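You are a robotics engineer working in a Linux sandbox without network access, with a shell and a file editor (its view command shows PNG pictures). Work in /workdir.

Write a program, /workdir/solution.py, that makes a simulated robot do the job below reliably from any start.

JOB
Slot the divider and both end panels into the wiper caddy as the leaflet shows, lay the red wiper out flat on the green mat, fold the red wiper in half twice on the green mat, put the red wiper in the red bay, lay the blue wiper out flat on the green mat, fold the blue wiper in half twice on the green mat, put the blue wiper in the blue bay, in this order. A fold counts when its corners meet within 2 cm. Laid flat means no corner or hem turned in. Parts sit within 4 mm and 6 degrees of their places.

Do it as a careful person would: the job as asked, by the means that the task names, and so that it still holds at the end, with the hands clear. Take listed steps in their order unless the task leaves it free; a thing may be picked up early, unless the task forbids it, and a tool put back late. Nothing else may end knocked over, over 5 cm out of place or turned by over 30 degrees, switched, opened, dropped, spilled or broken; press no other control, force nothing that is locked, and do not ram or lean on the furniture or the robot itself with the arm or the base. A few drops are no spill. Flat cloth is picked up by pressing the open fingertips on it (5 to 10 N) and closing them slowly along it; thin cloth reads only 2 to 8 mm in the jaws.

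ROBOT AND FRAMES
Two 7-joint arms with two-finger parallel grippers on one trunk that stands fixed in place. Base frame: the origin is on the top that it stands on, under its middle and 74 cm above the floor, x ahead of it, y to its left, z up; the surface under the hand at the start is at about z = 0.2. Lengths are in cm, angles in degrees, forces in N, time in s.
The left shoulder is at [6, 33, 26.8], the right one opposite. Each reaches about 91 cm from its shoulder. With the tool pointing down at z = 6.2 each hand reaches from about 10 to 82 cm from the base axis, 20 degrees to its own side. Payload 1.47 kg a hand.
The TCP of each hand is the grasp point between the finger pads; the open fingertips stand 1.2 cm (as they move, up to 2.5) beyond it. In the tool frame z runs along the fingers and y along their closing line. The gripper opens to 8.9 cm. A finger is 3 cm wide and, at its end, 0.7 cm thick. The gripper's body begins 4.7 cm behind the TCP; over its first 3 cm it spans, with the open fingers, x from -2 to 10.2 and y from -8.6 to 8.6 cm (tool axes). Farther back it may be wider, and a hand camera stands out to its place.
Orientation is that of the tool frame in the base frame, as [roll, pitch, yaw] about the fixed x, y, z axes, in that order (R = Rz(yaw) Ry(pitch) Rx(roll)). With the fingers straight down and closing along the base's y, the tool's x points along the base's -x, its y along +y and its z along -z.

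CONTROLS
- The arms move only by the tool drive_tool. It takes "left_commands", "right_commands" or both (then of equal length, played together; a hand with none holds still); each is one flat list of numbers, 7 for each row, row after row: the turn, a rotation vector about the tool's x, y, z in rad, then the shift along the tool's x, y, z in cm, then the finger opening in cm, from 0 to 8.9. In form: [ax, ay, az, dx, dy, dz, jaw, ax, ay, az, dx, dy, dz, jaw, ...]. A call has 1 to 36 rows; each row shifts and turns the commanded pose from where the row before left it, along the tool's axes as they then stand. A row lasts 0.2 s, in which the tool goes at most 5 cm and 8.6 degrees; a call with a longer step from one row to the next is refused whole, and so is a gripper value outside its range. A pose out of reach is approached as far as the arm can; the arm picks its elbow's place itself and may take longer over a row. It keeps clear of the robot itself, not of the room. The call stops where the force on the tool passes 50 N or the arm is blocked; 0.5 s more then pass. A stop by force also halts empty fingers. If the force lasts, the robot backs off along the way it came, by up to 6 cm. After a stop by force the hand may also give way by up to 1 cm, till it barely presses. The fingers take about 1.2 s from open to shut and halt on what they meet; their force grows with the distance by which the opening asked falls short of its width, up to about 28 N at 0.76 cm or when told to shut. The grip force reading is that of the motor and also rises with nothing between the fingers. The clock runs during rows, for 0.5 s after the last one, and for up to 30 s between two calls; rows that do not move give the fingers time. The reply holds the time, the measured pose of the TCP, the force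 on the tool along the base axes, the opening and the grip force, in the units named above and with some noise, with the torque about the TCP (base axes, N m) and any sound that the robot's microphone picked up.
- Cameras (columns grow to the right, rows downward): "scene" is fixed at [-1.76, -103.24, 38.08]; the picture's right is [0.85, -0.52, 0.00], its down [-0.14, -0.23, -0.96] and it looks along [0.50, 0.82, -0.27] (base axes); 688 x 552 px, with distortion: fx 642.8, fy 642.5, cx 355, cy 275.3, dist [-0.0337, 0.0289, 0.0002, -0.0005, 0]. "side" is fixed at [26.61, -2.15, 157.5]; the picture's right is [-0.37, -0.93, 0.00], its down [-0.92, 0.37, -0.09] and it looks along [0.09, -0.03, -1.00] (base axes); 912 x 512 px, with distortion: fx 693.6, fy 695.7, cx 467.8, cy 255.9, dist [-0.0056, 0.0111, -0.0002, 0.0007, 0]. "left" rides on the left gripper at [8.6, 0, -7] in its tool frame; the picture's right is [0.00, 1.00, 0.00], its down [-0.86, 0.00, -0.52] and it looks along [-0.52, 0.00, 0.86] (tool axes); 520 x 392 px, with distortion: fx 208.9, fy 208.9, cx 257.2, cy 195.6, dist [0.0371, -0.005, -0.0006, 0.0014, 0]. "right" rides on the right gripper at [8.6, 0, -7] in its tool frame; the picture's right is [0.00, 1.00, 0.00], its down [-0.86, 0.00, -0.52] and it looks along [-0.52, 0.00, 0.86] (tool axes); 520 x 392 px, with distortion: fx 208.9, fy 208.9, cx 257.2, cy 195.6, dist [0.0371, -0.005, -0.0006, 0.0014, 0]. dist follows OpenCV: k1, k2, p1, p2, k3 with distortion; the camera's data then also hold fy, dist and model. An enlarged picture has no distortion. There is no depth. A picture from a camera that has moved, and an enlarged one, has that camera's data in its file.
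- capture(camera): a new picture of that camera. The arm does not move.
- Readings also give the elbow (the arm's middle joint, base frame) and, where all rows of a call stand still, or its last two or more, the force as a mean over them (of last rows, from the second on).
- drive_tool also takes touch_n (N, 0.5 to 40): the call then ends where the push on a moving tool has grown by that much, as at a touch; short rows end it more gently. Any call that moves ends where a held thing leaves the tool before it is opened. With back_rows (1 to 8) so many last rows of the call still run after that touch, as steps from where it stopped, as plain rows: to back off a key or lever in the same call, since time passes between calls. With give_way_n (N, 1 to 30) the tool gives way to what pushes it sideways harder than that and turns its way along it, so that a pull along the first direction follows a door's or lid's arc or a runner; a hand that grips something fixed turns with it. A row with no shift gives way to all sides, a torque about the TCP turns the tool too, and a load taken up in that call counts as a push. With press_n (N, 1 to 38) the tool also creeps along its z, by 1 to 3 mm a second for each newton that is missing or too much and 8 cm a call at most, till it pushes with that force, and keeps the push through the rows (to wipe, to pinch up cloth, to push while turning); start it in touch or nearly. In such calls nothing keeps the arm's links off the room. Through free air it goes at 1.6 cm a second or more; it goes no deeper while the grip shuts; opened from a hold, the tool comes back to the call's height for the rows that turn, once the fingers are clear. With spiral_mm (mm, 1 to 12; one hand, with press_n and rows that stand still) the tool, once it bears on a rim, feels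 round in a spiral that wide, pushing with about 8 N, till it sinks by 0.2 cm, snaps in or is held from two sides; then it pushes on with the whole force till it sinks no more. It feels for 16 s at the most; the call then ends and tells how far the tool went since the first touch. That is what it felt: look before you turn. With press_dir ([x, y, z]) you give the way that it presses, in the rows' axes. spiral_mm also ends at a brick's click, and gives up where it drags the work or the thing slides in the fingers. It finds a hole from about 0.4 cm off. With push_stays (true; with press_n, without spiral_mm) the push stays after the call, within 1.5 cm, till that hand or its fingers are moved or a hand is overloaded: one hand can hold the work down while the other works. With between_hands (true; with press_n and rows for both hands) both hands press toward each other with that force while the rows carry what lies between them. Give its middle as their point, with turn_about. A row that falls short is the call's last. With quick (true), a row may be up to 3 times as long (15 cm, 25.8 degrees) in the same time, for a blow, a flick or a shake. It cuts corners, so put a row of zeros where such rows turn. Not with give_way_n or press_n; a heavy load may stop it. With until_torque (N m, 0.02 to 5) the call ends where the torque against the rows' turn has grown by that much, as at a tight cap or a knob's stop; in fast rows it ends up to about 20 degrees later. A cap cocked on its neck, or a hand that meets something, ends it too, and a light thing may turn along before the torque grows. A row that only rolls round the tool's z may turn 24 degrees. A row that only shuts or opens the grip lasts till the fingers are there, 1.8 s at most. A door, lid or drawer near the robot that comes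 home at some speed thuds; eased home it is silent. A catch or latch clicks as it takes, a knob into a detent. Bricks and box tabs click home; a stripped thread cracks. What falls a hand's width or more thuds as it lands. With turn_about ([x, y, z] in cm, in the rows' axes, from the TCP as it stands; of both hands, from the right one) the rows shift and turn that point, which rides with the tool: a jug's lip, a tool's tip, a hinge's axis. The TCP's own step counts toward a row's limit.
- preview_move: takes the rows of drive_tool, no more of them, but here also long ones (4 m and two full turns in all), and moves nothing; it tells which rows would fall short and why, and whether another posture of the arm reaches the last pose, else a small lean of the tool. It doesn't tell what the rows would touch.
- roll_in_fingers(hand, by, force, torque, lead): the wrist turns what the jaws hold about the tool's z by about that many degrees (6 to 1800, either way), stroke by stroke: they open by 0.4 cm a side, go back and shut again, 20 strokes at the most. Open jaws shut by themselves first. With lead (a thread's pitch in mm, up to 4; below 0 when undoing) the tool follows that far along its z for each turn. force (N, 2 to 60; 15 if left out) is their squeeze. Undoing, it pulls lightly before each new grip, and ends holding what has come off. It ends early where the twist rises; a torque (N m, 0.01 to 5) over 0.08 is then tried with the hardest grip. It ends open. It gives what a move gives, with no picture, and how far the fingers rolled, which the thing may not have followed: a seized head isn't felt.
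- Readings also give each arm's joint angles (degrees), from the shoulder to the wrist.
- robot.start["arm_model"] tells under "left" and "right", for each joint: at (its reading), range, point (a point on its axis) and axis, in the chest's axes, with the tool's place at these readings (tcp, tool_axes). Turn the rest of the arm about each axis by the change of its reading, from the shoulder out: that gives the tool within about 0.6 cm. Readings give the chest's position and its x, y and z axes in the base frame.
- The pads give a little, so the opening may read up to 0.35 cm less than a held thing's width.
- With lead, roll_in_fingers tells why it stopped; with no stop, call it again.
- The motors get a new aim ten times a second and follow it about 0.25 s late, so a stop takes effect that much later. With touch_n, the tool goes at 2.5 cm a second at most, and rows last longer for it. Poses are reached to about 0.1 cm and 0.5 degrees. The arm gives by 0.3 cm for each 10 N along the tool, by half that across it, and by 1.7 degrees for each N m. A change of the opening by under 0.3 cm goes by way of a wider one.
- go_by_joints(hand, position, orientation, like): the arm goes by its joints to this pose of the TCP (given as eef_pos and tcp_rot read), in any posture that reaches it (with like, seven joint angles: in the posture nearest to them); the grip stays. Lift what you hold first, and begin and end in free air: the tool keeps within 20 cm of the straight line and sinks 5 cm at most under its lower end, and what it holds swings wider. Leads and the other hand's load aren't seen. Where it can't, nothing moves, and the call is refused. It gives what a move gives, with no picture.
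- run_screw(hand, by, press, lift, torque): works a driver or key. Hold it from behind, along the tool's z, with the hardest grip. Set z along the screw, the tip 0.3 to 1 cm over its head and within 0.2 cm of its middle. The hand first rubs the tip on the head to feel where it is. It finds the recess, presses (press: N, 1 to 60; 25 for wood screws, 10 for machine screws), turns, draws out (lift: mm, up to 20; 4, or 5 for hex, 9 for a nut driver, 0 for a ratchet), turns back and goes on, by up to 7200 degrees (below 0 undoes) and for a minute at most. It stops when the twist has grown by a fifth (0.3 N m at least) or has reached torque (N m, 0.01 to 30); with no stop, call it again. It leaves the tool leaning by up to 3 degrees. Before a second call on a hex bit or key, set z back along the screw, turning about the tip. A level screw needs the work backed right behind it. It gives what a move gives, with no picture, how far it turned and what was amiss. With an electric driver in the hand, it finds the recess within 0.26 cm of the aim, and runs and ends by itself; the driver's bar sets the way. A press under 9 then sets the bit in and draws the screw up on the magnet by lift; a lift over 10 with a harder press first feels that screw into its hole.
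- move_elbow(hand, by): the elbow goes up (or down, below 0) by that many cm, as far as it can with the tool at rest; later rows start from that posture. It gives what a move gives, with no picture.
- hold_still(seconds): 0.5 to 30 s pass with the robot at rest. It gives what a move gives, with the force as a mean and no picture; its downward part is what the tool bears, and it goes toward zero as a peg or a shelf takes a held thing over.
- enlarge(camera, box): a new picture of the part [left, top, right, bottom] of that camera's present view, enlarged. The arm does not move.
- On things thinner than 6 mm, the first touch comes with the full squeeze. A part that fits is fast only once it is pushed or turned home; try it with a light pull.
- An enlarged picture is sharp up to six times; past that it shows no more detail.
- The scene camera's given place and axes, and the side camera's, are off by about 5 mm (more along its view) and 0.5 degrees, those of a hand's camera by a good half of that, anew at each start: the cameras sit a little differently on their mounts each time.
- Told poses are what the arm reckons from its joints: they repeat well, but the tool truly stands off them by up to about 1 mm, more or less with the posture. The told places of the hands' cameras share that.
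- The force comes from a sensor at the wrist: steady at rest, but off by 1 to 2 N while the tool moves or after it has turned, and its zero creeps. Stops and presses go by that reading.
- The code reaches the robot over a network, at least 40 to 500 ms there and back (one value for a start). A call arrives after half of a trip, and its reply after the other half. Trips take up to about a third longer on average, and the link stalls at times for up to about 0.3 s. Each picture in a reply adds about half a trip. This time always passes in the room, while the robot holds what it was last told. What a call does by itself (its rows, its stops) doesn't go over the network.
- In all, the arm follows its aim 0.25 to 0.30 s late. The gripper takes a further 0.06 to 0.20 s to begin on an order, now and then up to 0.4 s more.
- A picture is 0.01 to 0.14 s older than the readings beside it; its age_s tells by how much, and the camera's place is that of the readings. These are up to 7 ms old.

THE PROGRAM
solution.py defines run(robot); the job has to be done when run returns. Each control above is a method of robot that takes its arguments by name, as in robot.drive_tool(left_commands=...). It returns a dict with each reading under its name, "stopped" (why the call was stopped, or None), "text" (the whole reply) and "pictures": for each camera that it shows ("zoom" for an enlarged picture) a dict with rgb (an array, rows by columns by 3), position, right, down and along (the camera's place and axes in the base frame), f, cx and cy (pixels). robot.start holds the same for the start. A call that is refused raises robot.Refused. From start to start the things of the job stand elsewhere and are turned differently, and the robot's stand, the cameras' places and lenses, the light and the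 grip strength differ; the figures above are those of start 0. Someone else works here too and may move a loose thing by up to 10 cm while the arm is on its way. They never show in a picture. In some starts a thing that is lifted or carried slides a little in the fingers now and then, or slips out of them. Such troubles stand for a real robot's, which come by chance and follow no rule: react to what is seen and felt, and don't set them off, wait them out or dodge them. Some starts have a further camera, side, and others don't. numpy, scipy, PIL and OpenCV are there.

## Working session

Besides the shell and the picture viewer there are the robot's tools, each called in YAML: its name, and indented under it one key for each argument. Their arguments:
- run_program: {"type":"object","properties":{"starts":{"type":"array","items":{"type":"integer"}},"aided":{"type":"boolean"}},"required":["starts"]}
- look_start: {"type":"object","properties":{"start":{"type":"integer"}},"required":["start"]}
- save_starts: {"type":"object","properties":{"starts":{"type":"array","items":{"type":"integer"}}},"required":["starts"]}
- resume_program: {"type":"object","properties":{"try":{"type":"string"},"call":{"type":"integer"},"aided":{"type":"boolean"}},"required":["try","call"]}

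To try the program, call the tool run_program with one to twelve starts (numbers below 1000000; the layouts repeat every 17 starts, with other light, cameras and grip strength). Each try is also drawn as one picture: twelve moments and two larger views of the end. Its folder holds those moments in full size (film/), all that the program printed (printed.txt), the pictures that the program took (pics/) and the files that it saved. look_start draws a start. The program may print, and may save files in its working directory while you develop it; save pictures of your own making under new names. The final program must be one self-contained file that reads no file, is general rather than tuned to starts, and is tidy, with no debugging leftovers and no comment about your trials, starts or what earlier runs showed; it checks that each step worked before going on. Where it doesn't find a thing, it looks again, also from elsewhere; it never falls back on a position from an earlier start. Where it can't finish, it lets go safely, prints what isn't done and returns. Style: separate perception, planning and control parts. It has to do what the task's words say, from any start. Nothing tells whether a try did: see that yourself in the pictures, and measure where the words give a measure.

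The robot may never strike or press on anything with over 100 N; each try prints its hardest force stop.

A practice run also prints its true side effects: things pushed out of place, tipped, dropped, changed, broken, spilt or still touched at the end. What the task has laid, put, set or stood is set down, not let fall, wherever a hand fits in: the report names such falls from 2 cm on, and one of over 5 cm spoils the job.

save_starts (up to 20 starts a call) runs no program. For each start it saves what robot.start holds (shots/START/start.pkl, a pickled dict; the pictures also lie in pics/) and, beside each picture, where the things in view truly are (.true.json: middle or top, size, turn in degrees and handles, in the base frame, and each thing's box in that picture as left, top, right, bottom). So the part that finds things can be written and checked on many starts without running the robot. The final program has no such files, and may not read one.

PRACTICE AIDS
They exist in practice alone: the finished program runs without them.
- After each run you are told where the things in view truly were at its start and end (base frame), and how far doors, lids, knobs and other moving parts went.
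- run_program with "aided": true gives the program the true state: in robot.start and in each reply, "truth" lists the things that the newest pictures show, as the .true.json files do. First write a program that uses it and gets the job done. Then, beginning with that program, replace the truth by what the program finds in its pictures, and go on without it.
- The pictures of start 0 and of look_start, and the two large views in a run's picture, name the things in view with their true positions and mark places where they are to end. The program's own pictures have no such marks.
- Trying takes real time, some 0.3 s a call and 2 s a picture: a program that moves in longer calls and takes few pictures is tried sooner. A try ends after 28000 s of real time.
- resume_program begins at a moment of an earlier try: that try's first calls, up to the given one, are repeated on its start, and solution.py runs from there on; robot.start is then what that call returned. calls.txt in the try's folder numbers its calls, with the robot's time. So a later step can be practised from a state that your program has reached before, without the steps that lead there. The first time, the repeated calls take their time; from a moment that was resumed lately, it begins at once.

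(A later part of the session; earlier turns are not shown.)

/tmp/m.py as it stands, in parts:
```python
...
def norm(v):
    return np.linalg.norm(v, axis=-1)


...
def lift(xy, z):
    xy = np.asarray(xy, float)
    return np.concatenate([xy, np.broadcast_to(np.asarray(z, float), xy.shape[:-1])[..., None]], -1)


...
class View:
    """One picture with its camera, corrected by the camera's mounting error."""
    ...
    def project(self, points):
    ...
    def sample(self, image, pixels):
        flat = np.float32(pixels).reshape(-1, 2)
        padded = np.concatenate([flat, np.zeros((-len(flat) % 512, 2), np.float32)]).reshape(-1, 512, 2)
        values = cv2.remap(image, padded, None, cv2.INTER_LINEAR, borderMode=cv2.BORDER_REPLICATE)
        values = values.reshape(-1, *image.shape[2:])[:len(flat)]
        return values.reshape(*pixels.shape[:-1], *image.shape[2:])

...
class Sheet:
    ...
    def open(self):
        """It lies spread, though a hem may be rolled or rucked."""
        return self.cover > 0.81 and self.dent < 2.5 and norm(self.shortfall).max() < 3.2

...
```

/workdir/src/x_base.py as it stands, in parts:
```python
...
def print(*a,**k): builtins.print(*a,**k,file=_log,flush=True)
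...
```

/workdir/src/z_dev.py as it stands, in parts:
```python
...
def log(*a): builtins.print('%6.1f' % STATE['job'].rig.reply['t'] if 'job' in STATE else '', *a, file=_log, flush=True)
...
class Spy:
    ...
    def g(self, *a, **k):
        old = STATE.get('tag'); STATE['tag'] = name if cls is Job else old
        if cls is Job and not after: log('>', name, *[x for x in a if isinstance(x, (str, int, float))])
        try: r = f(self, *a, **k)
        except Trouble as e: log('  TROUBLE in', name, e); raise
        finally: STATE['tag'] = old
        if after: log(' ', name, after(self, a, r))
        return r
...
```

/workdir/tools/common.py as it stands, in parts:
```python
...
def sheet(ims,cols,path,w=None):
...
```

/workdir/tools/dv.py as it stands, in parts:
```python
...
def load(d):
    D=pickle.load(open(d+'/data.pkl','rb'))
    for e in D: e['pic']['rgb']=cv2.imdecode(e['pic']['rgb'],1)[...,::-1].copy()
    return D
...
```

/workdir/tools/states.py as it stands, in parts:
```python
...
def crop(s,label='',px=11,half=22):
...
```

View /workdir/v/a.png

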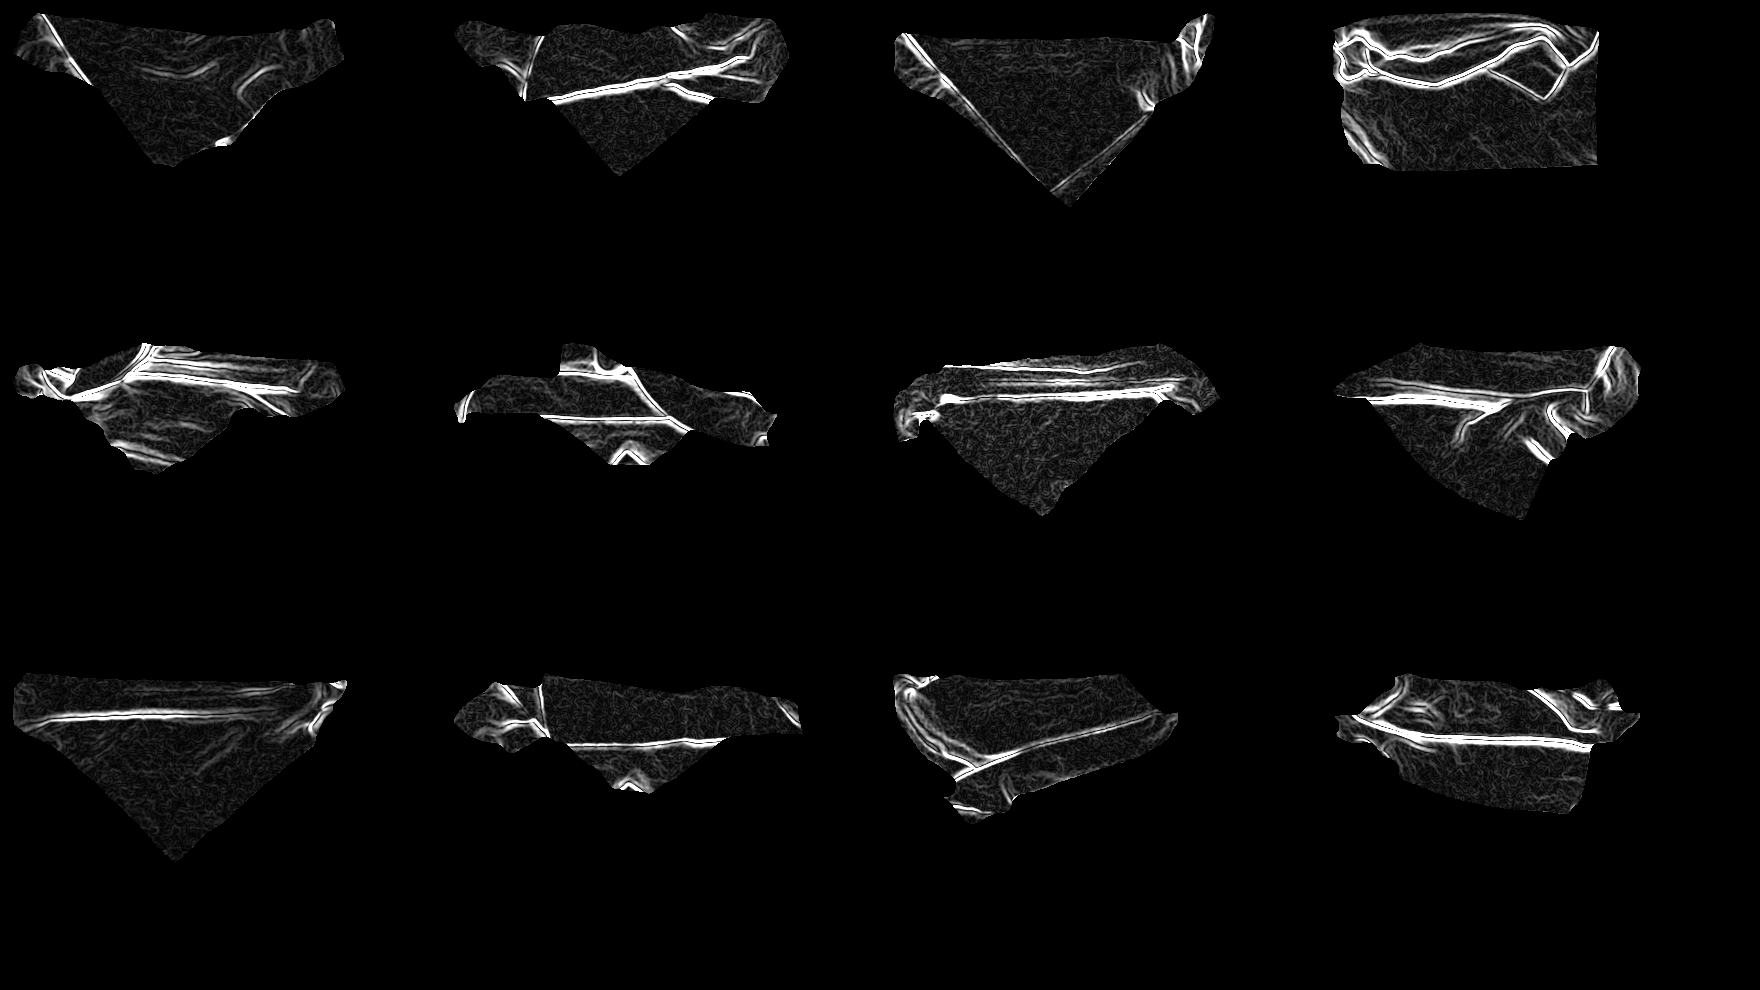

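```bash
cd /workdir && cat > /tmp/q14.py <<'E'
import sys; sys.path[:0]=['/workdir/tools']
from states import *
S=pickle.load(open('/tmp/S.pkl','rb'))
ims=[]
for s in S:
    n=s.get('next')
    if n and n['act'] and n['act'][0]=='H' and s['o'].area<.6*756 and s['run'][:3] in('028','029') and s['act'][0] in 'DHK':
        P=np.array([eval(x) for x in re.findall(r'\[[^]]*\]',n['act'][3])[:2]]); px,half=6,21
        a=crop(s,s['act'][0],px=px,half=half); c=s['o'].middle
        for p in P: cv2.circle(a,(int((c[1]-p[1]+half)*px),int((c[0]-p[0]+half)*px)),11,(255,255,255),1)
        b=crop(n,f"{n['o'].area/756:.2f}",px=px,half=half); ims.append(np.hstack([a,b])[0:-30])
print(len(ims)); sheet(ims,4,'/workdir/v/a.png',504)
E
python /tmp/q14.py
```

```text
41
```

View /workdir/v/a.png

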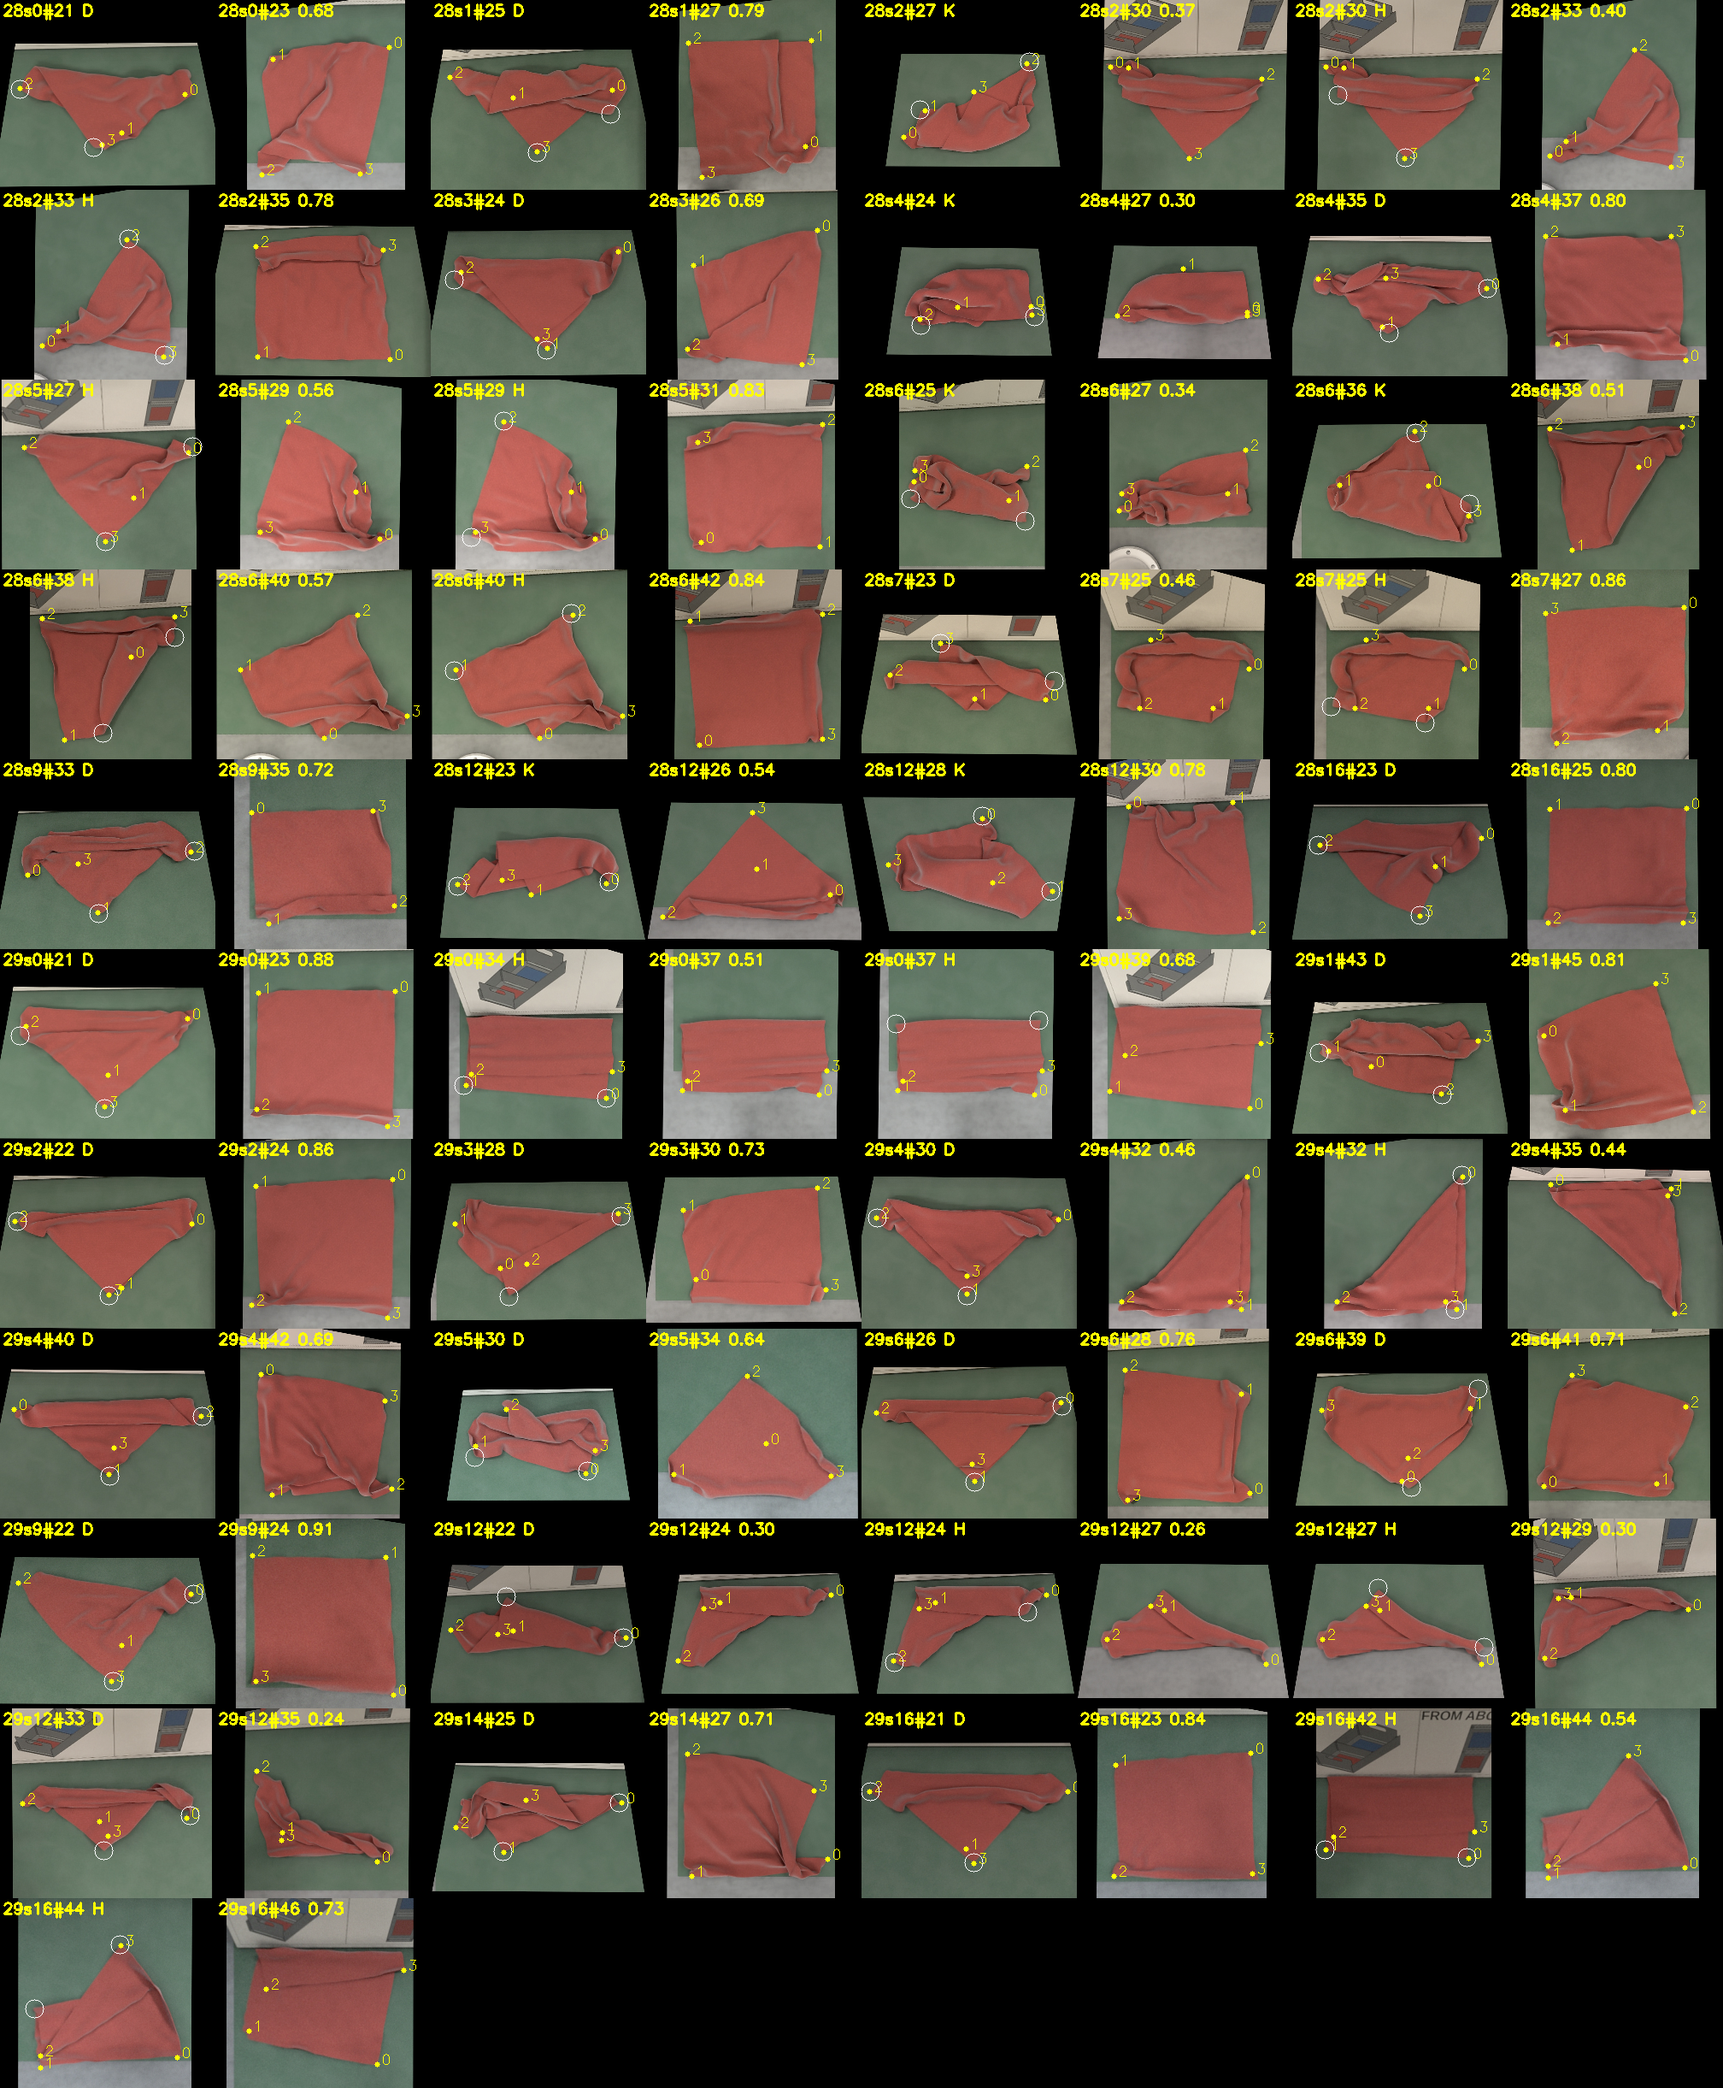

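```bash
cd /workdir && cat > /tmp/q15.py <<'E'
import sys; sys.path[:0]=['/workdir/tools']
from states import *
S=pickle.load(open('/tmp/S.pkl','rb'))
ims=[]
for s in S:
    if s['act']==('F',) and s['C'] is not None:
        D=m.norm(s['C'][:,None]-s['C']); g=np.sort(D[np.triu_indices(4,1)])
        ims.append(crop(s,f"{g[0]:.1f} {g[1]:.1f} z{s['top']}",px=12,half=16)[50:-50]); cv2.putText(ims[-1],f"{s['run'][1:3]}s{s['run'].split('start')[1]}#{s['n']} {g[0]:.1f} {g[1]:.1f} z{s['top']}",(3,18),0,.6,(255,255,0),2)
print(len(ims)); sheet(ims,5,'/workdir/v/a.png',384)
E
python /tmp/q15.py
```

```text
18
```

View /workdir/v/a.png

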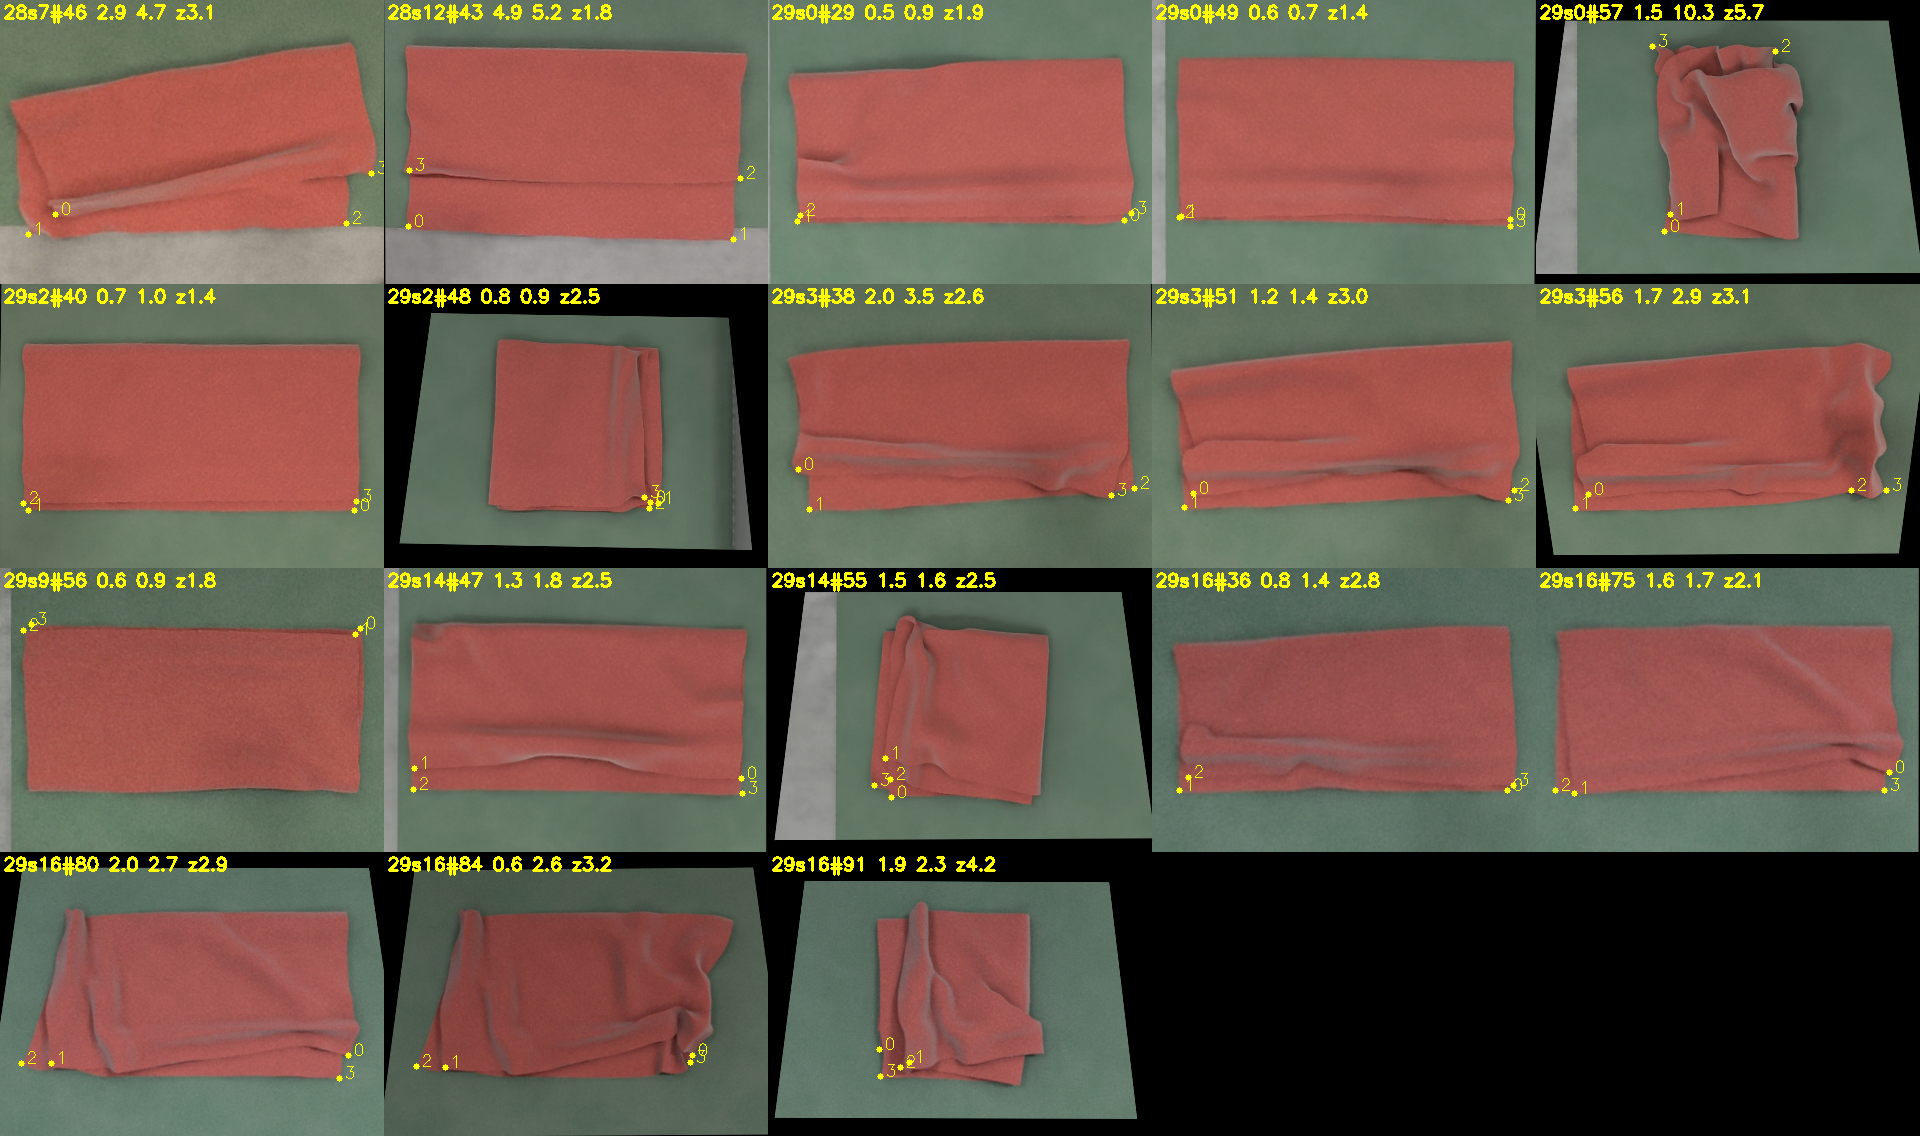

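```bash
cd /workdir && for s in 0 2 3 9 14 16; do echo "== $s"; awk '/> fold_once/{p=1} /RESULT fold1/{if(p)print substr($0,1,60); p=0} p&&/empty_handed|tauten|landed_end|!/{print substr($0,1,150)}' runs/029_start$s/log.txt | sed -E 's/ open .*//'; done
```

```text
== 0
 351.2   empty_handed l ok 0.24; r ok 0.24;
 357.0   tauten 0.4 gap 24.3
 364.4   landed_end #27 [27.5, -2.5] 1.3 TRUE [[27.8, -15.7, 0.3], [28.0, 11.2, 1.7], [38.6, 12.3, 8.4], [38.9, -15.3, 8.1]]
 383.7 RESULT fold1 V1 #30 GAPS [0.5, 0.9, 27.0, 27.2, 27.6,
 650.7   empty_handed l ok 0.24; r ok 0.27;
 655.5   tauten 0.2 gap 24.3
 662.9   landed_end #47 [27.3, -1.1] -0.7 TRUE [[38.8, -15.4, 8.2], [38.5, 12.1, 8.5], [27.7, 12.7, 0.3], [27.1, -14.9, 0.3]]
 680.5 RESULT fold1 V1 #50 GAPS [0.6, 0.7, 27.4, 27.4, 27.6,
== 2
 473.3   empty_handed l ok 0.24; r ok 0.24;
 478.3   tauten 0.2 gap 24.3
 485.9   landed_end #38 [28.0, 15.9] -0.3 TRUE [[28.0, 2.3, 0.3], [28.0, 29.5, 0.8], [38.7, 30.2, 8.0], [39.0, 2.4, 8.1]]
 505.1 RESULT fold1 V3 #41 GAPS [0.7, 1.0, 27.2, 27.4, 27.6,
== 3
 484.3   empty_handed l ok 0.27; r ok 0.27;
 489.3   tauten 0.4 gap 25.1
 496.8   landed_end #36 [29.3, -1.3] 0.8 TRUE [[38.1, 14.2, 9.1], [28.0, 11.7, 0.3], [29.4, -15.4, 0.3], [37.7, -11.8, 7.7]]
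 515.1 RESULT fold1 V1 #39 GAPS [2.0, 3.5, 25.2, 26.2, 27.2,
 658.1   empty_handed l ok 0.23; r ok 0.27;
 663.2   tauten 0.3 gap 24.3
 670.7   landed_end #49 [29.4, -2.4] 3.1 TRUE [[38.4, 13.3, 8.4], [28.3, 11.4, 0.3], [30.1, -16.0, 0.3], [36.9, -12.6, 9.0]]
 689.3 RESULT fold1 V1 #52 GAPS [1.2, 1.4, 26.3, 26.8, 27.0,
== 9
 692.2   empty_handed l ok 0.29; r ok 0.24;
 698.2   tauten 0.4 gap 24.1
 706.1   landed_end #54 [40.1, -11.5] 178.9 TRUE [[39.9, -25.3, 0.6], [29.2, -25.2, 8.2], [29.0, 2.4, 8.2], [40.2, 2.0, 0.4]]
 729.6 RESULT fold1 V3 #57 GAPS [0.6, 0.9, 27.0, 27.4, 27.7,
== 14
 546.9   empty_handed l ok 0.29; r ok 0.24;
 552.0   tauten 0.2 gap 24.5
 559.5   landed_end #45 [27.6, -5.8] -0.7 TRUE [[38.7, -20.3, 8.2], [39.0, 7.4, 8.1], [27.9, 7.7, 0.4], [27.6, -19.6, 0.3]]
 577.5 RESULT fold1 V2 #48 GAPS [1.3, 1.8, 27.2, 27.3, 27.4,
== 16
 425.7   empty_handed l ok 0.28; r ok 0.25;
 430.8   tauten 0.1 gap 24.4
 438.5   landed_end #34 [27.5, -0.8] -0.7 TRUE [[27.5, -14.5, 0.4], [27.6, 12.9, 0.3], [39.0, 13.4, 8.2], [39.0, -14.2, 8.2]]
 459.7 RESULT fold1 V3 #37 GAPS [0.8, 1.4, 26.6, 27.1, 27.4,
 980.2   empty_handed l ok 0.28; r ok 0.28;
 985.4   tauten 0.1 gap 24.6
 993.1   landed_end #73 [27.5, 0.2] -1.1 TRUE [[38.9, -13.7, 8.3], [39.2, 13.7, 8.1], [27.4, 13.8, 0.3], [27.4, -13.5, 0.7]]
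1011.8 RESULT fold1 V3 #76 GAPS [1.6, 1.7, 25.8, 26.3, 27.4,
```

```bash
cd /workdir && cat > /tmp/q16.py <<'E'
import sys; sys.path[:0]=['/workdir/tools']
from states import *
from scipy import ndimage
S=pickle.load(open('/tmp/S.pkl','rb'))
PX=0.07
ims=[]
for s in S:
    if s['act']==('F',) and s['C'] is not None and s['run'][:3]=='029' and s['n'] not in (57,84,80,91,56 if 'start3' in s['run'] else 0):
        e=s['e']; pic=dict(e['pic']); pic['rgb']=cv2.imdecode(pic['rgb'],1)[...,::-1].copy() if pic['rgb'].ndim<3 else pic['rgb']
        v=m.View(pic,e['hand'],e['err']); o=s['o']; c=o.middle; G=c+PX*np.stack(np.meshgrid(-np.arange(-120,120),-np.arange(-230,230),indexing='ij'),-1)
        im=v.sample(v.rgb,v.project(m.lift(G,.45))); L=np.log(im.sum(-1)+30)
        sg=1.6; a,b,cc=[ndimage.gaussian_filter(L,sg,order=k) for k in ((2,0),(1,1),(0,2))]
        R=((a+cc)/2+np.hypot((a-cc)/2,b))*sg*sg
        ims.append(np.uint8(np.clip(R*5000,0,255))[...,None].repeat(3,2).copy())
        for k,p in enumerate(s['C']): cv2.circle(ims[-1],(int((c[1]-p[1])/PX+230),int((c[0]-p[0])/PX+120)),2,(255,255,0),-1)
        cv2.putText(ims[-1],f"{s['run'][-2:]}#{s['n']} {np.std(R[100:140,200:260]):.4f} px/cm {v.focal[0]/v.eye[2]:.0f}",(3,18),0,.5,(255,255,0),1)
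print(len(ims)); sheet(ims,4,'/workdir/v/a.png',460)
E
python /tmp/q16.py
```

```text
11
```

View /workdir/v/a.png

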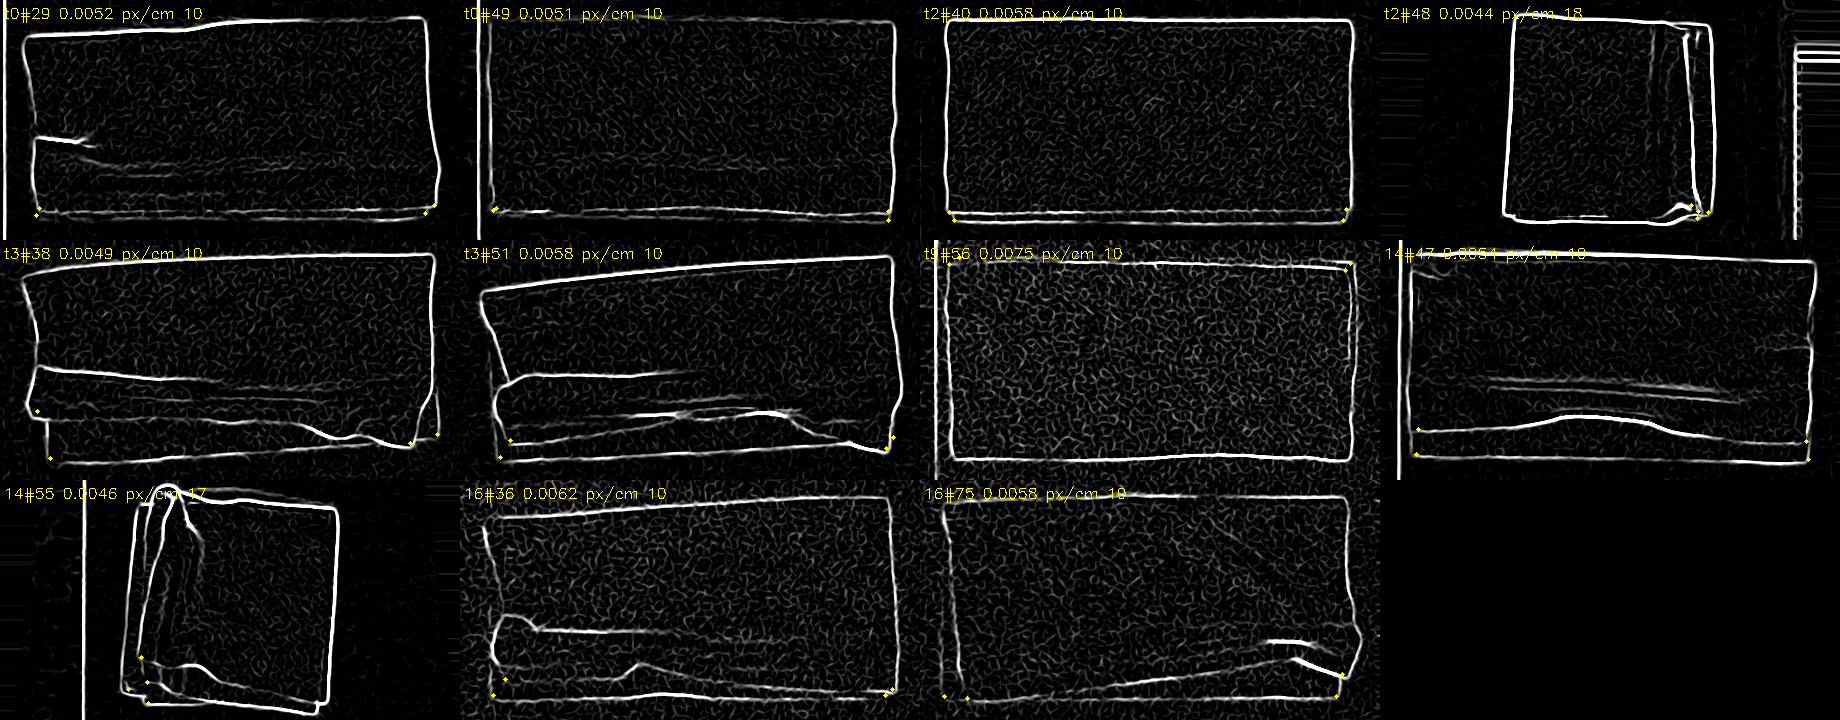

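```bash
cd /workdir && cat > /tmp/q17.py <<'E'
import pickle,numpy as np
from scipy import optimize
from scipy.stats import mannwhitneyu
rows=pickle.load(open('/tmp/tips.pkl','rb')); A=np.array([r[3] for r in rows]); act=np.array([r[2] for r in rows])
names='off off2 angle rough doubt e2 e4 e6 shmax shmin langle lrough dist behind cover noise'.split(); c={n:A[:,j] for j,n in enumerate(names)}
F={'ang':np.minimum(abs(c['angle']-88),40)/25,'obtuse':np.clip(c['angle']-95,0,40)/25,'rough':np.minimum(c['rough'],.5)/.25,'e2':np.log(c['e2']),'e4':np.log(c['e4']),'shmax':c['shmax']*10,'shmin':c['shmin']*10,'lang':np.minimum(abs(c['langle']-88),40)/25,'lrough':np.minimum(c['lrough'],1.5),'dist':c['dist']/6,'tail':(c['behind']>=0)&(c['behind']<1.),'sharp':np.log(c['rough']+.03)}
def fit(keys,k,thr=.9):
    X=np.c_[np.stack([F[n] for n in keys],1).astype(float),np.ones(len(A))][k]; y=(c['off']<thr)[k]
    w=optimize.minimize(lambda w:np.logaddexp(0,-(2*y-1)*(X@w)).sum()+.1*w@w,np.zeros(X.shape[1])).x; s=X@w
    print(round(mannwhitneyu(s[y],s[~y]).statistic/y.sum()/(~y).sum(),3),dict(zip(keys+['b'],w.round(2).tolist())),'top15%',y[np.argsort(-s)[:int(.15*len(y))]].mean().round(2))
k=(c['cover']<.8)&(act!='F')&(act!='same')
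for keys in (['ang','rough'],['ang','obtuse','rough'],['ang','obtuse','rough','e2'],['obtuse','sharp','e2','dist'],['ang','obtuse','rough','e2','dist','tail'],list(F)): fit(keys,k)
k=(act=='start')&(c['cover']<.4); print(k.sum())
for keys in (['ang','rough','dist'],['ang','obtuse','rough','e2','dist']): fit(keys,k)
E
python /tmp/q17.py
```

```text
0.721 {'ang': -1.48, 'rough': 0.0, 'b': 0.65} top15% 0.66
0.776 {'ang': 0.32, 'obtuse': -2.13, 'rough': -0.25, 'b': 0.49} top15% 0.74
0.791 {'ang': 0.48, 'obtuse': -2.08, 'rough': -0.04, 'e2': -0.52, 'b': -0.47} top15% 0.81
0.786 {'obtuse': -1.64, 'sharp': 0.04, 'e2': -0.51, 'dist': 0.21, 'b': -0.75} top15% 0.78
0.795 {'ang': 0.44, 'obtuse': -2.0, 'rough': -0.01, 'e2': -0.51, 'dist': 0.17, 'tail': 1.21, 'b': -0.92} top15% 0.79
0.798 {'ang': 0.59, 'obtuse': -2.12, 'rough': -0.06, 'e2': -0.33, 'e4': -0.22, 'shmax': -0.41, 'shmin': -0.05, 'lang': -0.22, 'lrough': 0.02, 'dist': 0.07, 'tail': 1.11, 'sharp': 0.15, 'b': -0.01} top15% 0.79
197
0.799 {'ang': -1.35, 'rough': 0.24, 'dist': 3.07, 'b': -4.01} top15% 0.9
0.89 {'ang': 1.79, 'obtuse': -3.54, 'rough': -0.29, 'e2': -0.33, 'dist': 2.25, 'b': -3.4} top15% 1.0
```

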